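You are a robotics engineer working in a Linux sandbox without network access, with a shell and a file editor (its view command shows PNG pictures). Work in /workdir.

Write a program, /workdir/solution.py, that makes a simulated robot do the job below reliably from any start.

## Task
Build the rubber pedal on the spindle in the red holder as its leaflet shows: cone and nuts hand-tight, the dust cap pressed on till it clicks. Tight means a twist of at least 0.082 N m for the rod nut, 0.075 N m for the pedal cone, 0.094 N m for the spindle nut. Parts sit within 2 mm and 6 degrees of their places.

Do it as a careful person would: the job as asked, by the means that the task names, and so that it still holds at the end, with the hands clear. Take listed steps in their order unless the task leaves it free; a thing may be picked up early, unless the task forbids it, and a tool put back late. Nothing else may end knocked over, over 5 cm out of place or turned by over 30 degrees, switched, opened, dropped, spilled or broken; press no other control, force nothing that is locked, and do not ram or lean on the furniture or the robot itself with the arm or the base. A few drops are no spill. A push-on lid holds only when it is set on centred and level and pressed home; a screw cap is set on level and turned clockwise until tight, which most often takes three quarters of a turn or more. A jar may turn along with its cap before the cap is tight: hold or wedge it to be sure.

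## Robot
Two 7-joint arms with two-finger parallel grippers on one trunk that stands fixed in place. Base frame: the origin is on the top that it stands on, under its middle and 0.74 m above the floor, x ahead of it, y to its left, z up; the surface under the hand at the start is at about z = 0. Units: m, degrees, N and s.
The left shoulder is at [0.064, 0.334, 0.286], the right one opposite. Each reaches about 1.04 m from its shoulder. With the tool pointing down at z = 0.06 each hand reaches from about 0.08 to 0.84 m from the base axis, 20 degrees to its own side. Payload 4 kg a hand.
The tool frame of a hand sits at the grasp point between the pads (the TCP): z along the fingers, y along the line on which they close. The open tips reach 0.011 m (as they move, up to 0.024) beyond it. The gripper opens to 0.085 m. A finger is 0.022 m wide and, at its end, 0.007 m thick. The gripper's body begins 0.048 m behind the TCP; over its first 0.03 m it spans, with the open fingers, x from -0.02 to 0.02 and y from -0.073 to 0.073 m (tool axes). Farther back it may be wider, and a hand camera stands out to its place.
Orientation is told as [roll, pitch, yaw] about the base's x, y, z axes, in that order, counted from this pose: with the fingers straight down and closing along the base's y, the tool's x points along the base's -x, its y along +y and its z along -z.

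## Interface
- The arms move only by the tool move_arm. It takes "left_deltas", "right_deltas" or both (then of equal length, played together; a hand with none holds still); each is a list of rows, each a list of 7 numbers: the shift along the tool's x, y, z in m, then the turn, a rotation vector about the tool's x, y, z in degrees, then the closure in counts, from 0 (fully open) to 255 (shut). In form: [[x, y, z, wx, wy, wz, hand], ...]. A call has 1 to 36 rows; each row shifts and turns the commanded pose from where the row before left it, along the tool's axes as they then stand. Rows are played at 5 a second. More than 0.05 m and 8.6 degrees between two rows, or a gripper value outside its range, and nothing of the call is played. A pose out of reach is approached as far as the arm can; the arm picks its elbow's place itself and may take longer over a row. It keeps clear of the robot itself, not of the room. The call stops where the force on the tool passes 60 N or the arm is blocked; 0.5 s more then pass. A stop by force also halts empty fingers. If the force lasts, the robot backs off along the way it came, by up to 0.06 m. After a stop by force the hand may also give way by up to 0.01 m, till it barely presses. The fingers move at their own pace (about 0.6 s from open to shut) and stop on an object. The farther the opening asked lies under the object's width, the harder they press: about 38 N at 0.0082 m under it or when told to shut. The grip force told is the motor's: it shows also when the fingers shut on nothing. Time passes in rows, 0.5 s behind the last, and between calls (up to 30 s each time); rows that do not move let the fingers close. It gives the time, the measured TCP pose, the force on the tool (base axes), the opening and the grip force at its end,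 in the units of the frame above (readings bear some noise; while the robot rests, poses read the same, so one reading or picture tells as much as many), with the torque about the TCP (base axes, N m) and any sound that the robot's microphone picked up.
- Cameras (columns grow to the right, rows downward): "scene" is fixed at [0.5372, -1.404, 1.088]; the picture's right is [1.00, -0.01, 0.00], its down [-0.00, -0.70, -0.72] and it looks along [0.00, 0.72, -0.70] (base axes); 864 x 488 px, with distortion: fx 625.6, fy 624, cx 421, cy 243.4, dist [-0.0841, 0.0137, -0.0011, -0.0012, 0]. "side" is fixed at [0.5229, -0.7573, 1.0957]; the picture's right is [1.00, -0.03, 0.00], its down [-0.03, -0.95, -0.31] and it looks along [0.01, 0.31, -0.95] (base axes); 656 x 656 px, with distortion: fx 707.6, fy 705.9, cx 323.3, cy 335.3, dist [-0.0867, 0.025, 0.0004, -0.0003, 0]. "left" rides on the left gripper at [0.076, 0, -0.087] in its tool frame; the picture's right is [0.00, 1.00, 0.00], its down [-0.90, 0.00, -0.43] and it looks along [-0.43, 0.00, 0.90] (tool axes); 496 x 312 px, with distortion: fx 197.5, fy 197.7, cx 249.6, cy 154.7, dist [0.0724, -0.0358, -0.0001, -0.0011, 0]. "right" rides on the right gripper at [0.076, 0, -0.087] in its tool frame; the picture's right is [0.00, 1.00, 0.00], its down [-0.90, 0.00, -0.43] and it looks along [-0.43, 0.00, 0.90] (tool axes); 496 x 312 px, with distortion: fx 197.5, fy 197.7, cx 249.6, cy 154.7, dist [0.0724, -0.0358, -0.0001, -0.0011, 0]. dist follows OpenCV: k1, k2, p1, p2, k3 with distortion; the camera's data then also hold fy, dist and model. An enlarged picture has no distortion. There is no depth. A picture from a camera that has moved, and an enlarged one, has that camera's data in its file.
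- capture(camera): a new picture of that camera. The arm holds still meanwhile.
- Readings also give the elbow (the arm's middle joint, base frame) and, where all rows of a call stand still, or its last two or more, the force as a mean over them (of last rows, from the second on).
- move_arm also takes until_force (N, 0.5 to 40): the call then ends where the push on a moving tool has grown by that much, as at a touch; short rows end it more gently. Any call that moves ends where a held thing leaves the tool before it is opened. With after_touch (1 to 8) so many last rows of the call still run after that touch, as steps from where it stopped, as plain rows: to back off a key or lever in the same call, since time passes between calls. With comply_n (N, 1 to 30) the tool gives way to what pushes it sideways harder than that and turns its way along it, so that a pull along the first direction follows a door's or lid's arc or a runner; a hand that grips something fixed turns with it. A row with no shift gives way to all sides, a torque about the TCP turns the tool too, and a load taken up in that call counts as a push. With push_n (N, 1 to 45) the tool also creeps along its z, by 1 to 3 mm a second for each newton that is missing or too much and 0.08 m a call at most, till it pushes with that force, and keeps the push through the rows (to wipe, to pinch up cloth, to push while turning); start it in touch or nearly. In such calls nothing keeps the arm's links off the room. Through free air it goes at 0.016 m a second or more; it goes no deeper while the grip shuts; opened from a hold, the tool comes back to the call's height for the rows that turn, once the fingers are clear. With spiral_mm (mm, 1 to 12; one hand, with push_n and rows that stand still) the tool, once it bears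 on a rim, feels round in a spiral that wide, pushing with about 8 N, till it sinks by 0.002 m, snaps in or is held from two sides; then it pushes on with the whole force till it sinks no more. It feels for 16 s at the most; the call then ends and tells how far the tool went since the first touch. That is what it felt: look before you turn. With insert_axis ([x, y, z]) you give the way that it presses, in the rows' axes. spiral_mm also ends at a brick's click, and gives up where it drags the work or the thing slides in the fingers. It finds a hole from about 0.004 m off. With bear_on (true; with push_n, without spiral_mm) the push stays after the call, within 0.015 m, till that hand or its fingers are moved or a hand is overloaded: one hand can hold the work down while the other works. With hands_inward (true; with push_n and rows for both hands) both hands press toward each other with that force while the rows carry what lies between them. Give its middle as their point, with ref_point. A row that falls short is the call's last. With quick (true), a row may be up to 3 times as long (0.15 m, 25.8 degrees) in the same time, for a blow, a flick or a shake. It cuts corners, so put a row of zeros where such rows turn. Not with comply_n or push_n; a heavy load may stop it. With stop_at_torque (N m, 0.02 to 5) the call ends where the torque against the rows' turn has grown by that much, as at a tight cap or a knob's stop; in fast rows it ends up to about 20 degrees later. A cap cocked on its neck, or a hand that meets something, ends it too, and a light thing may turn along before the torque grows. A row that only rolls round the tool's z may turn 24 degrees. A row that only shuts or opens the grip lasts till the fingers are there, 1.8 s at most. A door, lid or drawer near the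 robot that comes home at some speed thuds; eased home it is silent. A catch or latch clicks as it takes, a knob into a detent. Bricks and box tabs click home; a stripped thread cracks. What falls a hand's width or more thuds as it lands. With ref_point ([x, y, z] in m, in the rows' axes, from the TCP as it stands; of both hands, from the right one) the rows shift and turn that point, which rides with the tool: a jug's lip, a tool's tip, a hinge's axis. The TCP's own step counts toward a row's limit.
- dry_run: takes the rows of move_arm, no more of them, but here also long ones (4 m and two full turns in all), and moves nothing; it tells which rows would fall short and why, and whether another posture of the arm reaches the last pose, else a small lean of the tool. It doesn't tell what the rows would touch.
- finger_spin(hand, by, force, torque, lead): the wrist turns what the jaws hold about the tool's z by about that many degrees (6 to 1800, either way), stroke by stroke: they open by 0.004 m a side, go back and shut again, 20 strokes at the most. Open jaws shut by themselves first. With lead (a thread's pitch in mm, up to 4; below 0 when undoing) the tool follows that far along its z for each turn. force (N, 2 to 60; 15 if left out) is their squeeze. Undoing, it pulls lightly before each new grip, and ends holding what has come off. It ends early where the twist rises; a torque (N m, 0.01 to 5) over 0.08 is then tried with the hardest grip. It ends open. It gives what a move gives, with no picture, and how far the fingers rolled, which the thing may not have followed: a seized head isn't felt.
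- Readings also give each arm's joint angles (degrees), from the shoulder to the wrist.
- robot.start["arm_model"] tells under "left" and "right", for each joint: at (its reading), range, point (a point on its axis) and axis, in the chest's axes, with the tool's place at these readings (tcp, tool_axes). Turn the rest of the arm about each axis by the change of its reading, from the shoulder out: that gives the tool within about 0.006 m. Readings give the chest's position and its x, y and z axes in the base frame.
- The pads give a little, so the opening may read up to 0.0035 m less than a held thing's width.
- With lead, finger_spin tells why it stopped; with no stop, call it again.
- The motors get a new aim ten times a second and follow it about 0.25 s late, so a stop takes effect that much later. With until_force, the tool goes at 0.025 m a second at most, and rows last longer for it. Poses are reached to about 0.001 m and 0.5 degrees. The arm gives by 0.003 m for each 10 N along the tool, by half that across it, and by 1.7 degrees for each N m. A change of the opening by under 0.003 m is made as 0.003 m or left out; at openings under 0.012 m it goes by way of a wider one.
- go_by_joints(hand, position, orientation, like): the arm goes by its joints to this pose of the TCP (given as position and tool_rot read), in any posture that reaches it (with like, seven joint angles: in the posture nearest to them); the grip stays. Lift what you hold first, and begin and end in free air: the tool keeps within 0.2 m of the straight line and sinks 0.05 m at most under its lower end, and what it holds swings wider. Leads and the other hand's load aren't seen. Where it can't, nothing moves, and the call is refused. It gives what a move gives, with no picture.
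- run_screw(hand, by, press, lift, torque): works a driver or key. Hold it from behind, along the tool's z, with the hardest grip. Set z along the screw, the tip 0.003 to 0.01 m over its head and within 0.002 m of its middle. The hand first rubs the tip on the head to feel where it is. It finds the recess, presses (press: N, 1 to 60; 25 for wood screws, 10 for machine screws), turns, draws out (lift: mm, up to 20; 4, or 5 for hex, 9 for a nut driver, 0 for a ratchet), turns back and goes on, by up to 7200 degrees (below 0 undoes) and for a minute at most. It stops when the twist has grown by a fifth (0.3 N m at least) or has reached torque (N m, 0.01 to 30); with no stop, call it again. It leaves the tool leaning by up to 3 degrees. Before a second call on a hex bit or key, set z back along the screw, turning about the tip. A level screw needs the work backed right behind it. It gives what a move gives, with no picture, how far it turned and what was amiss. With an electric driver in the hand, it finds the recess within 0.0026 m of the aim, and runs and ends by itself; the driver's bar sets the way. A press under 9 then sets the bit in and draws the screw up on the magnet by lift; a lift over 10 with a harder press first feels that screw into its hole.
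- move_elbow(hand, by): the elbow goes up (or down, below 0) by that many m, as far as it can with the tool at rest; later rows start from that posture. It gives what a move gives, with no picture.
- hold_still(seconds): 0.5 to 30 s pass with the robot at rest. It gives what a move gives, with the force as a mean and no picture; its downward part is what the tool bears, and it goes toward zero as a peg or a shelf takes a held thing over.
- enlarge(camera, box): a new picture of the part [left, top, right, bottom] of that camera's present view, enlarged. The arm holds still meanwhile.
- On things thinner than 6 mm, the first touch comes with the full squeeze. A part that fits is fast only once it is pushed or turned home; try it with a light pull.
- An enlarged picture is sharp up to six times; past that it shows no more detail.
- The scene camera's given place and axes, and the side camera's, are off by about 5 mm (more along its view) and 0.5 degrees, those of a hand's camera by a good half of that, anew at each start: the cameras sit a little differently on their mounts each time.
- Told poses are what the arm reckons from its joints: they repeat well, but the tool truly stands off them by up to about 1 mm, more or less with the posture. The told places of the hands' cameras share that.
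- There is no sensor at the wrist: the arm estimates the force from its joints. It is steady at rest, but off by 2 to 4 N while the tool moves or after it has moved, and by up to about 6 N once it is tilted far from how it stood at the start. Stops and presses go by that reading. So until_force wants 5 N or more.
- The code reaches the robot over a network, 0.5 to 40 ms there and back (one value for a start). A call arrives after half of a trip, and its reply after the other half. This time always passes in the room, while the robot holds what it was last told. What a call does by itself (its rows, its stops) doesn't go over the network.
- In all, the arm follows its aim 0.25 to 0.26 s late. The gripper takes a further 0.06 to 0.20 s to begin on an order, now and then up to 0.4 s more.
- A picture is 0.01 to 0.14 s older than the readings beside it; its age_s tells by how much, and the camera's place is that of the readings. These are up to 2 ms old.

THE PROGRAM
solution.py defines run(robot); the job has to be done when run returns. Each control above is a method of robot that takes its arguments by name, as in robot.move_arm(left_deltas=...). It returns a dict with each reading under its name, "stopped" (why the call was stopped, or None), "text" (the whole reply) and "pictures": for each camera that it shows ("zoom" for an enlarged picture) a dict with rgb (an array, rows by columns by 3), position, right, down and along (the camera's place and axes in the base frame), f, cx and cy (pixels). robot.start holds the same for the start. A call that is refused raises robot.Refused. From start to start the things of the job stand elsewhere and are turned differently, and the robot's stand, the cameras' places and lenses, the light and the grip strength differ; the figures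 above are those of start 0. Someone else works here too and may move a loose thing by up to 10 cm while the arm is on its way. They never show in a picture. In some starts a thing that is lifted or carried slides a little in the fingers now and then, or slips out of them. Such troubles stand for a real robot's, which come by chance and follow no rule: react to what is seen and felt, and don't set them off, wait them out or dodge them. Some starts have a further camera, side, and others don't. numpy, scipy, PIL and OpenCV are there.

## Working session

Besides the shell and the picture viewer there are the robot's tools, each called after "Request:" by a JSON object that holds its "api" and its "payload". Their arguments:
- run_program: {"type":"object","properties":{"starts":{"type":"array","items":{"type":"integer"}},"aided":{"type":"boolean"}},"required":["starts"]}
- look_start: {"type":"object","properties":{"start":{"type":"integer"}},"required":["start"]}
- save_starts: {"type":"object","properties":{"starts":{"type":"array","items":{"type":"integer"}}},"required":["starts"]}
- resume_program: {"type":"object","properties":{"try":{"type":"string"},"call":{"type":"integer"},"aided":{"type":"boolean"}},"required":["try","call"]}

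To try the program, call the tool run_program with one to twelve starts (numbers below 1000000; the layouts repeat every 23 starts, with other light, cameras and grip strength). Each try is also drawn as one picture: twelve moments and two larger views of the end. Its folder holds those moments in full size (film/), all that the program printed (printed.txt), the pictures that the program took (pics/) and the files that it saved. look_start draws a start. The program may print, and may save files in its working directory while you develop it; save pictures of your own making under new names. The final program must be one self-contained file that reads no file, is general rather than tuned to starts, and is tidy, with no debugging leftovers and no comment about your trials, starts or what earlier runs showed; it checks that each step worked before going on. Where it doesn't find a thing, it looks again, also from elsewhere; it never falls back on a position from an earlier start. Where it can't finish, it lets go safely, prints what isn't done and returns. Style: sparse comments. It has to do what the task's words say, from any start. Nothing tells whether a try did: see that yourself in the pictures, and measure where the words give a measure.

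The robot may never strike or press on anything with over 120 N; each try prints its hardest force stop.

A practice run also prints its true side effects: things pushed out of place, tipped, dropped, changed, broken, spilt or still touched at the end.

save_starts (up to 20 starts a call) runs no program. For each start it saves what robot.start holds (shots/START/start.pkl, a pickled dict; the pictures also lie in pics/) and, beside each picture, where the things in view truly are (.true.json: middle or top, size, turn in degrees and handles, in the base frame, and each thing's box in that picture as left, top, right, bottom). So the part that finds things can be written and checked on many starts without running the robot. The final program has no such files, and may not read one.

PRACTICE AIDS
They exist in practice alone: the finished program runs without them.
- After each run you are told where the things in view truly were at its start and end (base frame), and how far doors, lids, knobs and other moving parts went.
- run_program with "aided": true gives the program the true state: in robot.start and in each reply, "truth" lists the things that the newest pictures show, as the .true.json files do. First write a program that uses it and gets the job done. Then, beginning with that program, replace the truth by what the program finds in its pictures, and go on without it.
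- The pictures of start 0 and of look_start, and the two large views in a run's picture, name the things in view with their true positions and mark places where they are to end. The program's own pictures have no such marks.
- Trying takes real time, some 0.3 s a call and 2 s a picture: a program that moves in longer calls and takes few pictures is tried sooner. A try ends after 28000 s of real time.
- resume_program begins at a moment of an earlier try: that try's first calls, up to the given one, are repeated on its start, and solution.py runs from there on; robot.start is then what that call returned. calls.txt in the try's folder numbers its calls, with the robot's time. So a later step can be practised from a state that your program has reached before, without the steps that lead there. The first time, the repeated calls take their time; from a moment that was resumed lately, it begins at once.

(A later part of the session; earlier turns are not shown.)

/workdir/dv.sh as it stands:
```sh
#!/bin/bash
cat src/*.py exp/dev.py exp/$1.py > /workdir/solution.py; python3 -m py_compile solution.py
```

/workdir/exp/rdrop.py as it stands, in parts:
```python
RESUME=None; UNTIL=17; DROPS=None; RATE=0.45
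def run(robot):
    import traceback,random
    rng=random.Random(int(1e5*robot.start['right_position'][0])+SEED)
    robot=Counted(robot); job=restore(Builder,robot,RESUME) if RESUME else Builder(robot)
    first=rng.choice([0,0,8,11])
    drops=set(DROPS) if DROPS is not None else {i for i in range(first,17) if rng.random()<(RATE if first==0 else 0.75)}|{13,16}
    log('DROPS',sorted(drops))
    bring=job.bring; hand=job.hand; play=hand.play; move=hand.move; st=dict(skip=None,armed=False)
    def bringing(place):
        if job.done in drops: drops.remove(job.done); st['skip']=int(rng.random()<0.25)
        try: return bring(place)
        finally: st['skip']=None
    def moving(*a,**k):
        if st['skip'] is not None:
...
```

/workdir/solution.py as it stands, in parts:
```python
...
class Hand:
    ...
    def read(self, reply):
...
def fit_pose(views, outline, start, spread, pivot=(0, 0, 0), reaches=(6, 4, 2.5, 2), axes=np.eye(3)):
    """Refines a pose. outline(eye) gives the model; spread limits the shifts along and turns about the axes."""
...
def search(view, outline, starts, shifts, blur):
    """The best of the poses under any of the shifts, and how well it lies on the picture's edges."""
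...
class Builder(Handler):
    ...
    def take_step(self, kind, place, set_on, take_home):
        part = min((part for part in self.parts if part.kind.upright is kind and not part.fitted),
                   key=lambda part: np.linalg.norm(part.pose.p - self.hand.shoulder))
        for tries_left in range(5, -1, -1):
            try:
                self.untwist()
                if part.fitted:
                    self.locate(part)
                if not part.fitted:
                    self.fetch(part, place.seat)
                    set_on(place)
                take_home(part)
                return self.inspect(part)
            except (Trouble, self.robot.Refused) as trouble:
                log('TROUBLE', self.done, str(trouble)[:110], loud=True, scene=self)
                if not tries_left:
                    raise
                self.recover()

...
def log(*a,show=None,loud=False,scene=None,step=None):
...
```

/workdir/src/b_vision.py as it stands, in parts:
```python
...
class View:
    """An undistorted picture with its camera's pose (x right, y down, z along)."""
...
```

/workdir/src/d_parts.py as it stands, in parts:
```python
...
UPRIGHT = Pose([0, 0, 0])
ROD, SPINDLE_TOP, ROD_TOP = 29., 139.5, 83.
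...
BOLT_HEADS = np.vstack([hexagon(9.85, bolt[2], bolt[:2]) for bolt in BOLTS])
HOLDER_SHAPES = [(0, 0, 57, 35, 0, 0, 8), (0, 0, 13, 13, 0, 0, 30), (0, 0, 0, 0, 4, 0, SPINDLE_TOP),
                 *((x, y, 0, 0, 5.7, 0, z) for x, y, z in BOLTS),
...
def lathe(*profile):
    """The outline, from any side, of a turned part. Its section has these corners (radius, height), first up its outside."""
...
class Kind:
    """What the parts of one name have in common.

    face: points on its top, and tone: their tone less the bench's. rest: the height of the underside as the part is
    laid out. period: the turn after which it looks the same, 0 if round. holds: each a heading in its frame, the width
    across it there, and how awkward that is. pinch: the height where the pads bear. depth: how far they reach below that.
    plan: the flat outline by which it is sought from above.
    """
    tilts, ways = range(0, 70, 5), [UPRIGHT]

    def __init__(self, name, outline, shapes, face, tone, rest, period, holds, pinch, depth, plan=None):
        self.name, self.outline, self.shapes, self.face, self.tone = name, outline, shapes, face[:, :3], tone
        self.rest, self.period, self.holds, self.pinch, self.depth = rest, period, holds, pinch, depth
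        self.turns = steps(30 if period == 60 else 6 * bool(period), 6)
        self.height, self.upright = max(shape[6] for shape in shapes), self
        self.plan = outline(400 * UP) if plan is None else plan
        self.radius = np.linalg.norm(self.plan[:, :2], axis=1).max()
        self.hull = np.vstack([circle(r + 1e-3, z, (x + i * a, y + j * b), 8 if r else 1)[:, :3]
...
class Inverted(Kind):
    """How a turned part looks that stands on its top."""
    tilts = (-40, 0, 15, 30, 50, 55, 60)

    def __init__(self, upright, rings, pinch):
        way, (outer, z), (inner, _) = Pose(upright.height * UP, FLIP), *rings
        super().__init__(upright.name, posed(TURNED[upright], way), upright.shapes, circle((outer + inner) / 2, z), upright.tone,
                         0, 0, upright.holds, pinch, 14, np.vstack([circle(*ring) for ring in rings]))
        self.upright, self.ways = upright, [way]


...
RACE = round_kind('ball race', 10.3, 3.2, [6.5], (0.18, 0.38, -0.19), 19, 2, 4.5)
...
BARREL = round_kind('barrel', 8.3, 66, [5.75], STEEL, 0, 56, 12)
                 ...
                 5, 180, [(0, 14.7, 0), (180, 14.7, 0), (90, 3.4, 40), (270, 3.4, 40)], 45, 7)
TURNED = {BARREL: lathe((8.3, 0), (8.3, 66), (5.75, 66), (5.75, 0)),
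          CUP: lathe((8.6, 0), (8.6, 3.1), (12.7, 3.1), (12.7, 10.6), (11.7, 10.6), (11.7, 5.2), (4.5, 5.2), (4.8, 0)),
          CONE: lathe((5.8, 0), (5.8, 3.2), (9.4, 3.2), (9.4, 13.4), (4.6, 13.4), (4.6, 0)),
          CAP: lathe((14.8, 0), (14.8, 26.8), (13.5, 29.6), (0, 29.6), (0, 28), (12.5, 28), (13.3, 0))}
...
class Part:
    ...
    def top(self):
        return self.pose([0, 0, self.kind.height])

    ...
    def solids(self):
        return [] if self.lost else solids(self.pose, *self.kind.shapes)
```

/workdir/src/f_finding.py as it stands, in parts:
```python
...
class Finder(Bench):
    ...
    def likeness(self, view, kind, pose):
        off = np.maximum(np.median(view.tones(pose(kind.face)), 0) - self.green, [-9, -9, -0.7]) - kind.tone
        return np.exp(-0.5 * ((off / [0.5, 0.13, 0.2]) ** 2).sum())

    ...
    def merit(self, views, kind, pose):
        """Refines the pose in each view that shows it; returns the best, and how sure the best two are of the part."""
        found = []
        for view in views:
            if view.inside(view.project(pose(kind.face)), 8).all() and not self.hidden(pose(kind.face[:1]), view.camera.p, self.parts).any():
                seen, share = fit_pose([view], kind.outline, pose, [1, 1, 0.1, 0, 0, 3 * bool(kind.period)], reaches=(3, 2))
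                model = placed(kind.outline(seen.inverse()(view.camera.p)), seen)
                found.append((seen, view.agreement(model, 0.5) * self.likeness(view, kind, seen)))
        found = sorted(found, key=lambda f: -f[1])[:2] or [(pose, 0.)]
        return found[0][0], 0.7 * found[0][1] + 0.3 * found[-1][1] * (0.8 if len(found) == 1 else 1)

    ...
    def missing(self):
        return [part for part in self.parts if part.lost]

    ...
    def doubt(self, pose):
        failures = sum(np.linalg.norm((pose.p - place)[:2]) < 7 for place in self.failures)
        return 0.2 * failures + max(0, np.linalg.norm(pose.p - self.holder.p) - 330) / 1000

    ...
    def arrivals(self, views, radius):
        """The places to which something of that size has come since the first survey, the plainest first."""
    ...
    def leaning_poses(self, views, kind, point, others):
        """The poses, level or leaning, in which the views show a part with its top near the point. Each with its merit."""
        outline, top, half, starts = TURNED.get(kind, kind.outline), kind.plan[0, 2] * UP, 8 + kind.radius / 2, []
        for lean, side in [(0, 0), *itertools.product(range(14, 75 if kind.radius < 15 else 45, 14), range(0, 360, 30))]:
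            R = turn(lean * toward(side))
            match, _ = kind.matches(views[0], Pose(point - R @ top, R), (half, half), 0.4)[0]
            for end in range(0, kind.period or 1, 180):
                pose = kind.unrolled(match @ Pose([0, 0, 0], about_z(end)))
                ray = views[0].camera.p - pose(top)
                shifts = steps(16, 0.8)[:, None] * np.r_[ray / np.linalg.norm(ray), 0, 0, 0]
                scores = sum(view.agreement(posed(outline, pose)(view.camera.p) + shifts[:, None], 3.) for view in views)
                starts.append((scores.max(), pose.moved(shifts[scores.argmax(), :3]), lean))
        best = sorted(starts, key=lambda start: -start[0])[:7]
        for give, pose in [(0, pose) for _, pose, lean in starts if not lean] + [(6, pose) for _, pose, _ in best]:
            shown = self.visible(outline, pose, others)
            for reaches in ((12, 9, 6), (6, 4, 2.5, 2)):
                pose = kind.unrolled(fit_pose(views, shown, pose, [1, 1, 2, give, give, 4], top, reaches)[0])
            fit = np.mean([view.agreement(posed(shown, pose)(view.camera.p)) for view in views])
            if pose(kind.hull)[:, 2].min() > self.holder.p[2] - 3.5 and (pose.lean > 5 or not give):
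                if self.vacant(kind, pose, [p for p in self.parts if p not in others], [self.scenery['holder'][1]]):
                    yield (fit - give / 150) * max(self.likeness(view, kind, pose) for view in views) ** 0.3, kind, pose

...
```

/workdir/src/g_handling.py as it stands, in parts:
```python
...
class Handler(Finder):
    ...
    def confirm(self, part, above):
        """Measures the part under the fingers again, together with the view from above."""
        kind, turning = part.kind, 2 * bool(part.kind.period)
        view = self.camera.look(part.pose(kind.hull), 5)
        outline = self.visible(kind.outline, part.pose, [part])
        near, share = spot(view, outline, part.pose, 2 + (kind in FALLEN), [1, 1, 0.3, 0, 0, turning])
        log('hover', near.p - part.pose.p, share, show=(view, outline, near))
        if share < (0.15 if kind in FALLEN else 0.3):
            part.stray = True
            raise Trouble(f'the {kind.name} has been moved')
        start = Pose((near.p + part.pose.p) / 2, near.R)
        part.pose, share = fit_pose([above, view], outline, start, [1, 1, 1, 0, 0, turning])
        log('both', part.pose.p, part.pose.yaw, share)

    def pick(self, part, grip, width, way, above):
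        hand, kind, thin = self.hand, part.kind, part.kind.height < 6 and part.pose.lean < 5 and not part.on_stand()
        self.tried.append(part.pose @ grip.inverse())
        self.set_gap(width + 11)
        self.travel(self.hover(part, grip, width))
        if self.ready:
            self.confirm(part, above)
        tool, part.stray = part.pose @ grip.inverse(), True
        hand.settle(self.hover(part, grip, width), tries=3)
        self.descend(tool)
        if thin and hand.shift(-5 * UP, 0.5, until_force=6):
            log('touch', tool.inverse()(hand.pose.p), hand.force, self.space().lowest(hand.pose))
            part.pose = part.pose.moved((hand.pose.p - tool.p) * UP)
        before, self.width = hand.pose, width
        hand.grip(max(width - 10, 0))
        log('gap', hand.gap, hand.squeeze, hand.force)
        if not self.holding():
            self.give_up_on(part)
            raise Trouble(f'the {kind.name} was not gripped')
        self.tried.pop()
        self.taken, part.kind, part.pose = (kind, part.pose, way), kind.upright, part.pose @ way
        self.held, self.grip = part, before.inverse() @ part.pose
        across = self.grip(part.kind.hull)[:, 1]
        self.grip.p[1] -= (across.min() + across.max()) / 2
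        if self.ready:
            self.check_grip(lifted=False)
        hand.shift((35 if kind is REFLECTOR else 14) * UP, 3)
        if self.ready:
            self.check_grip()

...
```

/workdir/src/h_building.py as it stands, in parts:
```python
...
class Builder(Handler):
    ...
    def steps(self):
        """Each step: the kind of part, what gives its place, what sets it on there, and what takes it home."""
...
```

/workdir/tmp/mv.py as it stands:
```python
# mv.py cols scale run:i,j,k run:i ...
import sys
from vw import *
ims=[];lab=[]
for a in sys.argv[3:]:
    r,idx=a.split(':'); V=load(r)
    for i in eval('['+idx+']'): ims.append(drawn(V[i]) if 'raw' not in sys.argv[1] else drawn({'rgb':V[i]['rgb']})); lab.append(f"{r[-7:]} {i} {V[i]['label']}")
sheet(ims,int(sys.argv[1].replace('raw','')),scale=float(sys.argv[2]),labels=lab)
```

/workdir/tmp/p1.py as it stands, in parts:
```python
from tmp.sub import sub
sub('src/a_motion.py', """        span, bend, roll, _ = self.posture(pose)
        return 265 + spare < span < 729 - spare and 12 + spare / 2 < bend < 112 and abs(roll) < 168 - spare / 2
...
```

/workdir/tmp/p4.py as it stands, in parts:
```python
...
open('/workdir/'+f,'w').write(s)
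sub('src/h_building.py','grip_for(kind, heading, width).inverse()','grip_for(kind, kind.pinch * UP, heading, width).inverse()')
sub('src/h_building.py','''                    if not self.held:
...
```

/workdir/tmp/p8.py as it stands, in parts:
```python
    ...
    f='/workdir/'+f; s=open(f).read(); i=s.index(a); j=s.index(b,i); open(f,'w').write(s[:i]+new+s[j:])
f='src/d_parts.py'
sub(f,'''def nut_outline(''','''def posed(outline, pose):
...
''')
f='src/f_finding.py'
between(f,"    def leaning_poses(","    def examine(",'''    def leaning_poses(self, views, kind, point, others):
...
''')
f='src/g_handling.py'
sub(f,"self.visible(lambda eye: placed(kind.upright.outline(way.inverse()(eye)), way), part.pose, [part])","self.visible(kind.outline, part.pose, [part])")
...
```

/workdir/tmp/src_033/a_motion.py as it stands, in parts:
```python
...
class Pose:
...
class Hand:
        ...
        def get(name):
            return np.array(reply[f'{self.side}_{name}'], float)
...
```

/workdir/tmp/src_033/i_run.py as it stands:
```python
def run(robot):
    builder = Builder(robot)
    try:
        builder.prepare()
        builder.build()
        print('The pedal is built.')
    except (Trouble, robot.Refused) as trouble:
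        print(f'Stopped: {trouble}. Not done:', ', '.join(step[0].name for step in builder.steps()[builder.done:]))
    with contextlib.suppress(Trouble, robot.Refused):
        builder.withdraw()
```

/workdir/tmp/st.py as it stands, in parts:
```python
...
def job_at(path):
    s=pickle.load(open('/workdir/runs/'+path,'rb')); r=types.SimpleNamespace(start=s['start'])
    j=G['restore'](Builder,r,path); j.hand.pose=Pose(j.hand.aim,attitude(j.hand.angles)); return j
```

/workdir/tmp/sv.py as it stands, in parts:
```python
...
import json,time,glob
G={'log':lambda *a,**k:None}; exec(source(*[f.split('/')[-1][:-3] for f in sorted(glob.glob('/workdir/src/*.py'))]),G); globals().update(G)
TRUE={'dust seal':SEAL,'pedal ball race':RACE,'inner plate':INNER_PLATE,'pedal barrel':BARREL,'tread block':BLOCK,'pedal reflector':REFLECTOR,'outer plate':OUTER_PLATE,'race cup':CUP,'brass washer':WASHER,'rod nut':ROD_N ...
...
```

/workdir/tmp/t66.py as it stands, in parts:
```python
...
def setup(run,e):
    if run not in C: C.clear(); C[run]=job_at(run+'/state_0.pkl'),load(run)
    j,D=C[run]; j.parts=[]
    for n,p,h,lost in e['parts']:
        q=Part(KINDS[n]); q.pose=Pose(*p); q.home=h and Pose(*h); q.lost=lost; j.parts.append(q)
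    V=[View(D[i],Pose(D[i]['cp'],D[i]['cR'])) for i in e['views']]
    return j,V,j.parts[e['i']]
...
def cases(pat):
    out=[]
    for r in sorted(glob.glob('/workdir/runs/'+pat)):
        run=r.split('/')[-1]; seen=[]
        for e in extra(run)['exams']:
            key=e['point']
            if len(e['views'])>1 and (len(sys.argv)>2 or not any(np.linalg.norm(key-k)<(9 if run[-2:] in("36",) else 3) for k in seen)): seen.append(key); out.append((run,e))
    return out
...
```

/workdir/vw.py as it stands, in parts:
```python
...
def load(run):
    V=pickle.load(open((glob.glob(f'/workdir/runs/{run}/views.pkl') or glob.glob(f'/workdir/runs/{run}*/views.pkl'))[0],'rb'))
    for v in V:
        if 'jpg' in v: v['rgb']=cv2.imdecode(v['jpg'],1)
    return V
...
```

```bash
cd /workdir && cat > tmp/p9.py <<'EOF'
from tmp.sub import sub
sub('src/d_parts.py',"""    tilts, ways = range(0, 70, 5), [UPRIGHT]
""","""    tilts, ways, bonus = range(0, 70, 5), [UPRIGHT], 0
""")
sub('src/d_parts.py','''    """How a turned part looks that stands on its top."""
    tilts = (-40, 0, 15, 30, 50, 55, 60)
''','''    """How a turned part looks that stands on its top. It fits the upright outline too, so its own fit gets a bonus."""
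    tilts, bonus = (-40, 0, 15, 30, 50, 55, 60), 0.12
''')
sub('src/f_finding.py',"""                    yield (fit - give / 150) * max(""","""                    yield (fit - give / 150 + kind.bonus * (fit > 0.5)) * max(""")
sub('src/g_handling.py',"""        part.pose, share = fit_pose([above, view], outline, start, [1, 1, 1, 0, 0, turning])
        log('both', part.pose.p, part.pose.yaw, share)""","""        part.pose, _ = fit_pose([above, view], outline, start, [1, 1, 1, 0, 0, turning])
        log('both', part.pose.p, part.pose.yaw, _)""")
sub('src/d_parts.py',"""HOLDER_SHAPES = [(0, 0, 57, 35, 0, 0, 8), (0, 0, 13, 13, 0, 0, 30), (0, 0, 0, 0, 4, 0, SPINDLE_TOP),""","""POST = (0, 0, 13, 13, 0, 0, 30)
HOLDER_SHAPES = [(0, 0, 57, 35, 0, 0, 8), POST, (0, 0, 0, 0, 4, 0, SPINDLE_TOP),""")
sub('src/f_finding.py',"[self.scenery['holder'][1]]","solids(self.holder, POST)")
sub('src/i_run.py',"""    except (Trouble, robot.Refused) as trouble:""","""    except Exception as trouble:""")
EOF
PYTHONPATH=. python3 tmp/p9.py
cat > tidy.py <<'EOF'
"""Builds the final solution.py from src/, without the development log calls."""
import ast, glob, re, sys
text=''.join(open(f).read() for f in sorted(glob.glob('/workdir/src/*.py')))
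lines=[l for l in text.split('\n') if not re.match(r'\s*(if [^:]*(\[1:\])?: )?log\(',l)]
text='\n'.join(lines).replace('except (Trouble, self.robot.Refused) as trouble:','except (Trouble, self.robot.Refused):')
tree=ast.parse(text)
assert not re.search(r'(?<![.\w])log\(',text)
for f in ast.walk(tree):
    if isinstance(f,ast.FunctionDef):
        names=[n for n in ast.walk(f) if isinstance(n,ast.Name)]
        un={n.id for n in names if isinstance(n.ctx,ast.Store)}-{n.id for n in names if isinstance(n.ctx,ast.Load)}-{'_'}
        un|={a.arg for a in f.args.args}-{n.id for n in names}-{'self'}
        if un: print('unused in',f.name,un)
words=re.findall(r'\w+',text)
for n in ast.walk(tree):
    name=n.name if isinstance(n,(ast.FunctionDef,ast.ClassDef)) else n.attr if isinstance(n,ast.Attribute) and isinstance(n.ctx,ast.Store) else n.id if isinstance(n,ast.Name) and isinstance(n.ctx,ast.Store) else None
    if name and words.count(name)<2 and not name.startswith('__'): print('once:',name)
print(len(lines),'lines; longest',max(map(len,lines)),'; over 140:',sum(len(l)>140 for l in lines))
open(sys.argv[1] if len(sys.argv)>1 else '/workdir/solution.py','w').write(text)
EOF
python3 tidy.py tmp/final.py; grep -n "squeeze" tmp/final.py; OMP_NUM_THREADS=1 ./py tmp/t66.py "034_start3*"
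```

```text
unused in inner_plate_outline {'eye'}
unused in outer_plate_outline {'eye'}
unused in block_top_outline {'eye'}
unused in pinches {'way'}
unused in merit {'share'}
once: run
once: squeeze
1892 lines; longest 147 ; over 140: 4
117:        self.gap, self.squeeze = 1000 * float(get('finger_gap')), float(get('grasp_force'))
30#31 ust cap Fal 0.66 z15 l0 y-120 .20,.66,.13; 30#36 ust cap Inv 0.78 z15 l0 y0 .73,.27,.78; 30#39 ust cap Fal 0.61 z15 l0 y90 .20,.61,.15; 30#59 ust cap Kin 0.71 z15 l0 y0 .71,.25,.00; 30#78 ll race Kin 0.56 z1 l0 y-0  |t180 d1.7; 30#95 ll race Kin 0.32 z7 l32 y-1  |t147 d1.7; 31#31 ace cup Fal 0.73 z14 l0 y-120 .24,.73,.15 |t90 d1.0; 31#43 ace cup Kin 0.80 z7 l0 y-0 .80,.00,.00 |t0 d2.1; 31#60 ace cup Kin 0.76 z7 l10 y-1 .76,.00,.46 |t11 d1.6; 31#73 ace cup Inv 0.87 z4 l0 y2 .55,.00,.87 |t180 d2.4; 31#76 ace cup Fal 0.70 z13 l0 y120 .21,.70,.13 |t90 d1.8; 32#31 ust cap Fal 0.58 z14 l0 y120 .00,.58,.00; 32#36 ust cap Inv 0.74 z15 l0 y1 .69,.23,.74; 32#39 ust cap Fal 0.56 z14 l0 y-105 .17,.56,.13; 32#52 ust cap Inv 0.75 z15 l0 y-1 .68,.22,.75; 32#58 ust cap Fal 0.57 z15 l0 y105 .23,.57,.25; 32#61 ust cap Kin 0.58 z16 l0 y-0 .58,.21,.00; 32#71 ust cap Inv 0.66 z21 l0 y-1 .00,.00,.66; 32#89 ust cap Fal 0.61 z14 l0 y-75 .23,.61,.24; 32#92 ust cap Inv 0.74 z15 l0 y0 .71,.30,.74; 32#113 dle nut Kin 0.90 z3 l0 y5  |t0 d2.0; 32#123 dle nut Kin 0.78 z4 l0 y39  |t0 d1.3; 32#138 ace cup Kin 0.79 z5 l0 y0 .79,.00,.00 |t0 d1.3; 32#148 ace cup Kin 0.81 z6 l0 y-0 .81,.04,.00 |t0 d1.3; 32#171 d block Fal 0.79 z13 l0 y173  |t90 d1.5; 32#176 d block Fal 0.90 z13 l0 y76  |t90 d1.6; 32#192 cone Kin 0.79 z7 l0 y-0 .79,.22,.63 |t0 d1.7; 32#202 cone Inv 0.89 z7 l0 y-0 .00,.00,.89 |t180 d2.1; 32#205 cone Fal 0.66 z9 l0 y76 .27,.66,.30 |t90 d1.0; 32#217 cone Fal 0.65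 z9 l0 y121 .29,.65,.27 |t90 d1.6; 32#220 cone Kin 0.79 z7 l0 y-0 .79,.27,.62 |t0 d2.0; 33#31 ust cap Fal 0.63 z14 l0 y-135 .21,.63,.00; 33#39 ust cap Inv 0.74 z15 l0 y-0 .66,.26,.74; 33#55 ust cap Inv 0.82 z15 l0 y1 .71,.22,.82; 33#71 ust cap Inv 0.75 z15 l0 y0 .69,.24,.75; 33#107 barrel Fal 0.69 z13 l10 y50  |t80 d1.2; 33#118 barrel Fal 0.69 z14 l11 y46  |t102 d1.4; 33#121 barrel Fal 0.32 z17 l7 y28  |t101 d19.4; 33#130 barrel none; 33#148 barrel Fal 0.16 z17 l17 y29  |t100 d24.7; 33#154 barrel Fal 0.63 z13 l11 y47  |t100 d0.9; 33#157 barrel Fal 0.11 z18 l14 y30  |t100 d27.2; 33#166 barrel Fal 0.15 z8 l0 y37  |t100 d23.5; 33#181 barrel Fal 0.67 z13 l10 y47  |t99 d1.6; 33#184 barrel Fal 0.06 z12 l8 y43  |t90 d23.0; 33#190 barrel Fal 0.66 z7 l0 y49  |t90 d1.9; 33#199 barrel Fal 0.20 z32 l16 y28  |t90 d34.1; 33#232 barrel Fal 0.66 z7 l0 y49  |t90 d1.2; 33#235 barrel Fal 0.07 z15 l0 y45  |t90 d25.1; 33#259 barrel Fal 0.42 z11 l10 y51  |t90 d2.8; 33#262 barrel Fal 0.03 z5 l0 y37  |t90 d40.4; 33#268 barrel Fal 0.63 z7 l0 y49  |t90 d1.6; 33#271 barrel Fal 0.68 z7 l0 y60  |t90 d2.0; 35#31 ust cap Fal 0.56 z15 l0 y-150 .20,.56,.00; 35#39 ust cap Inv 0.74 z15 l0 y-0 .70,.25,.74; 35#55 ust cap Fal 0.67 z14 l0 y85 .31,.67,.18; 35#73 ust cap Fal 0.52 z14 l0 y102 .21,.52,.19; 35#87 ust cap Inv 0.71 z15 l0 y-0 .66,.23,.71; 35#123  washer Kin 0.74 z16 l38 y-3  |t143 d1.7; 35#129  washer Kin 0.88 z11 l0 y0  |t180 d1.1; 35#150  washer Kin 0.87 z10 l0 y0  |t180 d1.9; 36#31 ace cup Fal 0.68 z14 l0 y-105 .21,.68,.16 |t90 d1.2; 36#43 ace cup Kin 0.79 z7 l0 y0 .79,.00,.47 |t0 d1.5; 36#53 ace cup Inv 0.84 z5 l0 y0 .53,.00,.84 |t180 d0.9; 36#56 ace cup Inv 0.00 z5 l0 y0 .00,0.00,.00 |t180 d51.0; 36#86 ace cup Fal 0.00 z24 l0 y52 .00,.00,.00 |t180 d66.3; 36#175 cone Fal 0.00 z11 l0 y-87 .00,.00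,.00 |t0 d74.0; 36#181 cone Kin 0.76 z7 l0 y0 .76,.19,.61 |t0 d1.3; 36#191 cone none; 36#204 cone Inv 0.82 z7 l0 y-0 .65,.11,.82 |t180 d1.0
```

```bash
cd /workdir && OMP_NUM_THREADS=1 ./py tmp/t66.py "034_start30" 30#78,30#95 && ./py tmp/mv.py 4raw 0.6 034_start30:78,79,80,95,96,97,98,99 
```

```text
30#78 ll race Kin 0.56 z1 l0 y-0  |t180 d1.7; 30#95 ll race Kin 0.32 z7 l32 y-1  |t147 d1.7
```

View /workdir/tmp/m1.png

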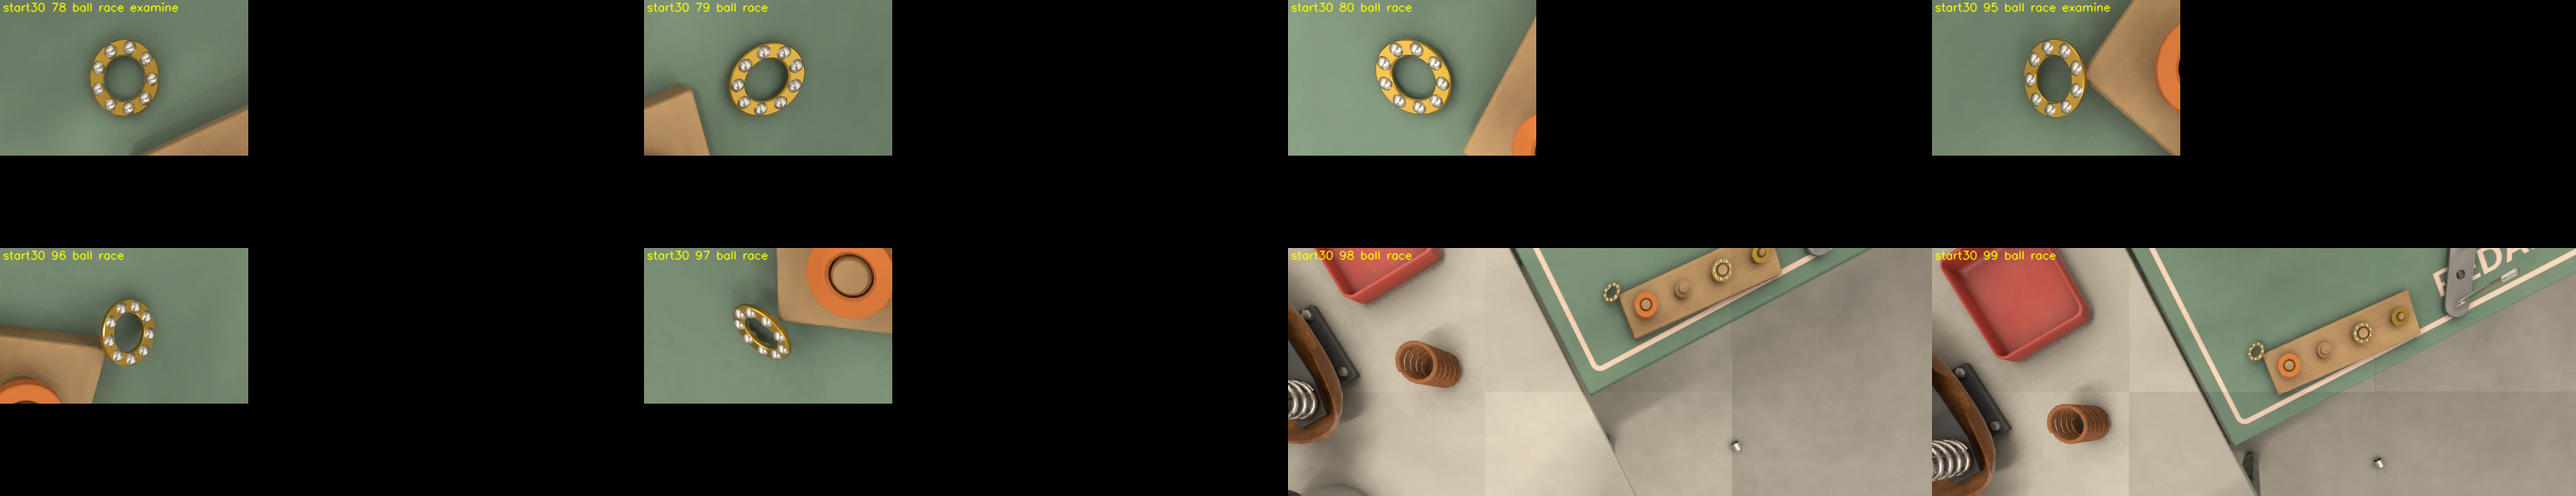

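```bash
cd /workdir && cat > tmp/t67.py <<'EOF'
from tmp.t66 import *
A=[a for p in ('034_start2*','034_start30') for a in cases(p)]
def two(a):
    run,e=a; j,V,part=setup(run,e)
    if part.kind.upright is not G['RACE']: return None
    part.stray=True; out=[]
    for name,ol in OL.items():
        G['RACE'].outline=ol
        f=max(j.leaning_poses(V,G['RACE'],e['point'],[part]),key=lambda f:f[0],default=None)
        if not f: out.append('none'); continue
        lk=[j.likeness(v,f[1],f[2]) for v in V]; t=e['truth']; mid=f[2](f[1].hull).mean(0)
        out.append(f"{name} {f[0]:.2f} lk{max(lk):.2f} l{f[2].lean:.0f} z{mid[2]-j.holder.p[2]:.1f} "+(f"t{t['tilt']} d{np.linalg.norm(mid-1000*np.array(t['centre'])):.1f}" if t else ''))
    return f"{run[-2:]}#{e['views'][0]} "+' | '.join(out)
c=G['circle']
OL={'old':G['RACE'].outline,'a':lambda eye:np.vstack([c(10.3,2.5,n=48),c(6.2,2.5,n=36)]),'b':G['lathe']((10.3,0.6),(10.3,2.6),(6.2,2.6),(6.2,0.6)),'c':G['lathe']((10.3,0.9),(10.3,2.3),(6.4,2.3),(6.4,0.9))}
with Pool(2) as P: print('\n'.join(r for r in P.map(two,A,4) if r))
EOF
OMP_NUM_THREADS=1 ./py tmp/t67.py
```

```text
24#188 old 0.63 lk0.55 l0 z11.9  | a 0.66 lk0.55 l0 z12.6  | b 0.69 lk0.56 l0 z12.5  | c 0.69 lk0.57 l0 z12.8 
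26#185 old 0.38 lk0.77 l0 z11.6 t0 d42.1 | a 0.38 lk0.80 l0 z13.0 t0 d41.8 | b 0.39 lk0.86 l0 z13.5 t0 d42.2 | c 0.40 lk0.85 l0 z14.0 t0 d41.9
26#191 none | none | none | none
30#78 old 0.56 lk0.49 l0 z1.4 t180 d1.7 | a 0.60 lk0.46 l0 z1.6 t180 d1.5 | b 0.64 lk0.46 l0 z1.9 t180 d1.2 | c 0.70 lk0.74 l0 z2.4 t180 d0.9
30#95 old 0.32 lk0.29 l32 z7.3 t147 d1.7 | a 0.46 lk0.27 l32 z7.9 t147 d1.1 | b 0.46 lk0.31 l32 z8.1 t147 d0.9 | c 0.49 lk0.30 l32 z8.3 t147 d0.7
```

```bash
cd /workdir && cat > tmp/p10.py <<'EOF'
from tmp.sub import sub
sub('src/d_parts.py',"""TURNED = {BARREL: lathe((8.3, 0), (8.3, 66), (5.75, 66), (5.75, 0)),
""","""TURNED = {BARREL: lathe((8.3, 0), (8.3, 66), (5.75, 66), (5.75, 0)),
          RACE: lathe((10.3, 0.8), (10.3, 2.4), (6.4, 2.4), (6.4, 0.8)),
""")
sub('src/f_finding.py',"seen, share = fit_pose([view], kind.outline, pose,","seen, _ = fit_pose([view], kind.outline, pose,")
sub('src/a_motion.py',"self.gap, self.squeeze = 1000 * float(get('finger_gap')), float(get('grasp_force'))","self.gap = 1000 * float(get('finger_gap'))")
sub('src/g_handling.py',"hand.gap, hand.squeeze, hand.force","hand.gap, hand.force")
sub('src/h_building.py',"hand.gap, hand.squeeze, hand.force","hand.gap, hand.force")
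EOF
PYTHONPATH=. python3 tmp/p10.py; grep -n squeeze src/* exp/dev.py exp/rdrop.py exp/juggle.py tmp/st.py; cat tmp/st.py; for s in 24 26 30 31; do echo == $s; grep -v -E "sink|held|hover|both|target|settled" runs/034_start$s/log.txt | grep -B9 CRASH | cut -c1-200; done
```

```text
# offline job from a saved state
from tmp.sv import *
import os,types
os.makedirs('/tmp/scratch',exist_ok=True); _c=os.getcwd(); os.chdir('/tmp/scratch'); exec(open('/workdir/exp/dev.py').read(),G); os.chdir(_c)
G['PANOS']=False
G['log']=lambda *a,**k:print(*[round(x,2) if isinstance(x,float) else x for x in a])
def job_at(path):
    s=pickle.load(open('/workdir/runs/'+path,'rb')); r=types.SimpleNamespace(start=s['start'])
    j=G['restore'](Builder,r,path); j.hand.pose=Pose(j.hand.aim,attitude(j.hand.angles)); return j
== 24
[882] found ball race Kind 3.20 [ 479.21 -299.21   18.4 ] 4.77 0.73
[888] examine ball race Kind [-137.89 -110.2    10.31] 0.00 0.61 {'Kind': np.float64(0.61)} 3 #188
[888] grip ball race Kind 42.23 [50. 25. -0.] 20.60 ready True slant 25.00
[894] at [-0.02 -0.4  -0.06]
[895] STOPPED move_arm stopped in row 9 (right hand): the force on the tool changed by as much as was asked; the commanded pose now lies on the row's line, as far along as the tool got
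[895] touch [-0.11 -0.57  1.34] [-0.7  0.4  2.1] 9.67
[896] gap 21.10 41.70 [-0.5  0.8  3.3]
[900] RESULT ball race high ok 61s None
[902] DROP ball race edge [ -90.32 -145.03   38.18]
[979] CRASH Traceback (most recent call last):
== 26
[977]   WORLD pedal ball race [ 559. -347.    2.] holder [-49.4 -90.9   1.4] yaw -52.00 tilt 0
[977]   WORLD spindle nut [ 700. -473.    4.] holder [139.4 -80.7   3.4] yaw -30.00 tilt 0
[999] found ball race Kind 3.20 [ 423.8  -316.13   19.57] 0.85 0.60
[1005] examine ball race Kind [-169.8  -164.76   10.03] 0.00 0.39 {'Kind': np.float64(0.39)} 3 #185
[1005]   TRUTH [-210.8 -165.5   20.4] tilt 0 | off None
[1027] found ball race Kind 3.20 [ 552.13 -344.56   19.57] 2.82 0.69
[1033]   TRUTH [-49.4 -90.9   1.4] tilt 0 | off None
[1033]   RESCUE
[1033] TROUBLE the ball race cannot be reached
[1109] CRASH Traceback (most recent call last):
== 30
[386] STOPPED move_arm stopped in row 6 (right hand): the force on the tool changed by as much as was asked; the commanded pose now lies on the row's line, as far along as the tool got
[386] touch [-0.02 -0.54  0.11] [-0.1 -0.6  0.7] -0.12
[387] gap 21.20 23.00 [-0.5 -0.4  2.5]
[391] RESULT ball race high ok 59s 180
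[393] DROP ball race edge [-268.21 -158.47   28.89]
[398]   WORLD pedal ball race [ 357. -239.    8.] holder [-267.9 -157.6    8.9] yaw -164.00 tilt 147
[471] found ball race Kind 3.20 [ 357.48 -238.96   -0.94] 15.16 0.58
[478] examine ball race Kind [-267.39 -158.84    6.03] 32.20 0.32 {'Kind': np.float64(0.32)} 3 #95
[478]   TRUTH [-267.9 -157.6    8.9] tilt 147 | off None
[551] CRASH Traceback (most recent call last):
== 31
[360] gap 25.90 21.20 [0.6 1.8 2.4]
[361] aside Fallen [-200.   60.    0.] 120.00 [119.64  50.     0.47]
[378] examine race cup Fallen [-203.12   60.93   11.28] 21.13 0.47 {'Kind': np.float64(0.19), 'Fallen': np.float64(0.47), 'Inverted': np.float64(0.17)} 3 #76
[378]   TRUTH [-197.8   61.5   13.7] tilt 90 | off [-0.1  1.2  9.3]
[378] grip race cup Fallen 221.63 [122.75 -17.02  12.45] 25.20 ready False slant 55.00
[384] at [-0.83 -0.09  0.01]
[385] gap 18.00 4.60 [1.1 0.7 3.6]
[385] TROUBLE the race cup was not gripped
[386]   WORLD race cup [ 561. -205.   13.] holder [-197.1   60.8   13.7] yaw 34.00 tilt 91
[462] CRASH Traceback (most recent call last):
```

```bash
cd /workdir && cat > tmp/p11.py <<'EOF'
from tmp.sub import sub
sub('src/f_finding.py',"""        failures = sum(np.linalg.norm((pose.p - place)[:2]) < 7 for place in self.failures)
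        return 0.2 * failures + max(""","""        \"\"\"A place is less likely if it has misled before, if it is in the air off the stands, or if it is far out.\"\"\"
        failures = sum(np.linalg.norm((pose.p - place)[:2]) < 7 for place in self.failures)
        afloat = pose.p[2] > 8 and all(np.linalg.norm(pose.p - part.home.p) > 10 for part in self.parts if part.home)
        return 0.2 * failures + 0.15 * (afloat and any(part.stray for part in self.missing())) + max(""")
sub('src/f_finding.py',"shifts = steps(16, 0.8)","shifts = steps(22, 0.8)")
EOF
PYTHONPATH=. python3 tmp/p11.py
cat > tmp/t68.py <<'EOF'
# arrivals on the last survey of a run
from tmp.st import *
import sys
from multiprocessing import Pool
def one(run):
    j=job_at(run+'/state_0.pkl'); D=load(run); P=[i for i,d in enumerate(D) if d['f']==620]
    mk=lambda i:View(D[i],Pose(D[i]['cp'],D[i]['cR']))
    first=[i for i in P if D[i]['label']=='pano']; last=[i for i in P if i>P[-1]-7]
    j.first_views=[mk(i) for i in first]; L=[]; G['log']=lambda *a,**k:L.append(a)
    t0=time.time(); j.arrivals([mk(i) for i in last],10)
    w=[l for l in open('/workdir/runs/'+run+'/log.txt') if 'WORLD' in l][-3:]
    return f"{run} {time.time()-t0:.1f}s "+' '.join(f'{s}{p}' for s,p in L[-1][1])+'\n   '+' ; '.join(x.split('WORLD')[1].split('[')[0]+x.split('holder')[1].strip() for x in w)
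with Pool(2) as P: print('\n'.join(P.map(one,[f'034_start{s}' for s in (24,25,26,27,28,29,30,31)])))
EOF
OMP_NUM_THREADS=1 ./py tmp/t68.py 2>&1 | tail -30
```

```text
034_start24 1.0s 0.81[-159. -174.    3.] 0.81[-189. -162.    3.] 0.8[-198.   63.   19.] 0.62[141. -39.   3.] 0.57[ 201. -141.    3.] 0.23[-195. -111.   19.] 0.22[ -78. -141.   19.] 0.13[153.  96.  11.]
    race cup [-200.4   60.2    5.6] yaw -68.00 tilt 0 ;  rod nut [-67.6 -26.3   4.6] yaw -120.00 tilt 0 ;  rod nut [-21.5  53.5   4.6] yaw 145.00 tilt 180
034_start25 1.1s 0.69[-138.   21.   11.] 0.12[  84. -219.    3.] 0.12[318. -96.   3.] 0.12[ 318. -126.    3.] 0.11[ 318. -153.    3.] 0.11[  45. -216.   19.] 0.11[  21. -219.   11.] 0.1[ -21. -216.   19.]
    pedal cone [-140.1   21.7    8.8] yaw 45.00 tilt 90
034_start26 1.0s 0.8[  60. -216.   19.] 0.76[  63. -120.   11.] 0.58[-54. -96.   3.] 0.1[-180. -219.   11.]
    spindle nut [69.7 63.   6.4] yaw 19.00 tilt 43 ;  pedal ball race [-49.4 -90.9   1.4] yaw -52.00 tilt 0 ;  spindle nut [139.4 -80.7   3.4] yaw -30.00 tilt 0
034_start27 1.0s 0.73[ 186. -132.   11.] 0.17[ 480. -153.   19.]
    race cup [ 178.2 -141.3   13.4] yaw 15.00 tilt 90 ;  race cup [ 186.  -136.3   13.4] yaw 21.00 tilt 90
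034_start28 1.0s 0.68[-141.   39.   11.] 0.12[18. -3. 19.] 0.11[-318. -129.   19.]
    pedal cone [-109.5   17.8    7.3] yaw -39.00 tilt 0 ;  pedal cone [-100.9   -9.1    9.3] yaw -86.00 tilt 90
034_start29 1.0s 0.7[  99. -141.   11.]
    pedal cone [ 100.8 -140.4    9.1] yaw -62.00 tilt 90
034_start30 1.0s 0.74[ 30. 120.  19.] 0.74[ 54. 135.  19.] 0.74[ 15. 171.  19.] 0.63[-261. -156.   11.] 0.48[-39. 141.  19.] 0.43[147. 192.  19.] 0.42[-30. 117.   3.] 0.41[174. 192.  19.]
    tread block [-19.4 114.3  33.9] yaw -115.00 tilt 0 ;  rod nut [ 58.4 113.    4.9] yaw 103.00 tilt 0 ;  pedal ball race [-267.9 -157.6    8.9] yaw -164.00 tilt 147
034_start31 1.0s 0.81[-198.   60.   11.] 0.28[ 15. 165.  19.] 0.2[ 39. 192.   3.] 0.19[120. 192.  11.] 0.17[ 93. 105.  11.] 0.17[ 255. -219.    3.] 0.17[ 315. -216.    3.] 0.17[ 66. 135.  11.]
    spindle nut [157.2 -70.1   4.7] yaw 26.00 tilt 0 ;  race cup [ 90.7 -81.4   5.7] yaw 99.00 tilt 180 ;  race cup [-197.1   60.8   13.7] yaw 34.00 tilt 91
```

```bash
cd /workdir && sed -i 's/^SEED=1/SEED=2/; s/RATE=0.45/RATE=0.35/; s/else 0.75)}|{13,16}/else 0.6)}/' exp/rdrop.py && ./dv.sh rdrop && cp -r src tmp/src_035
```

```text
(no output)
```

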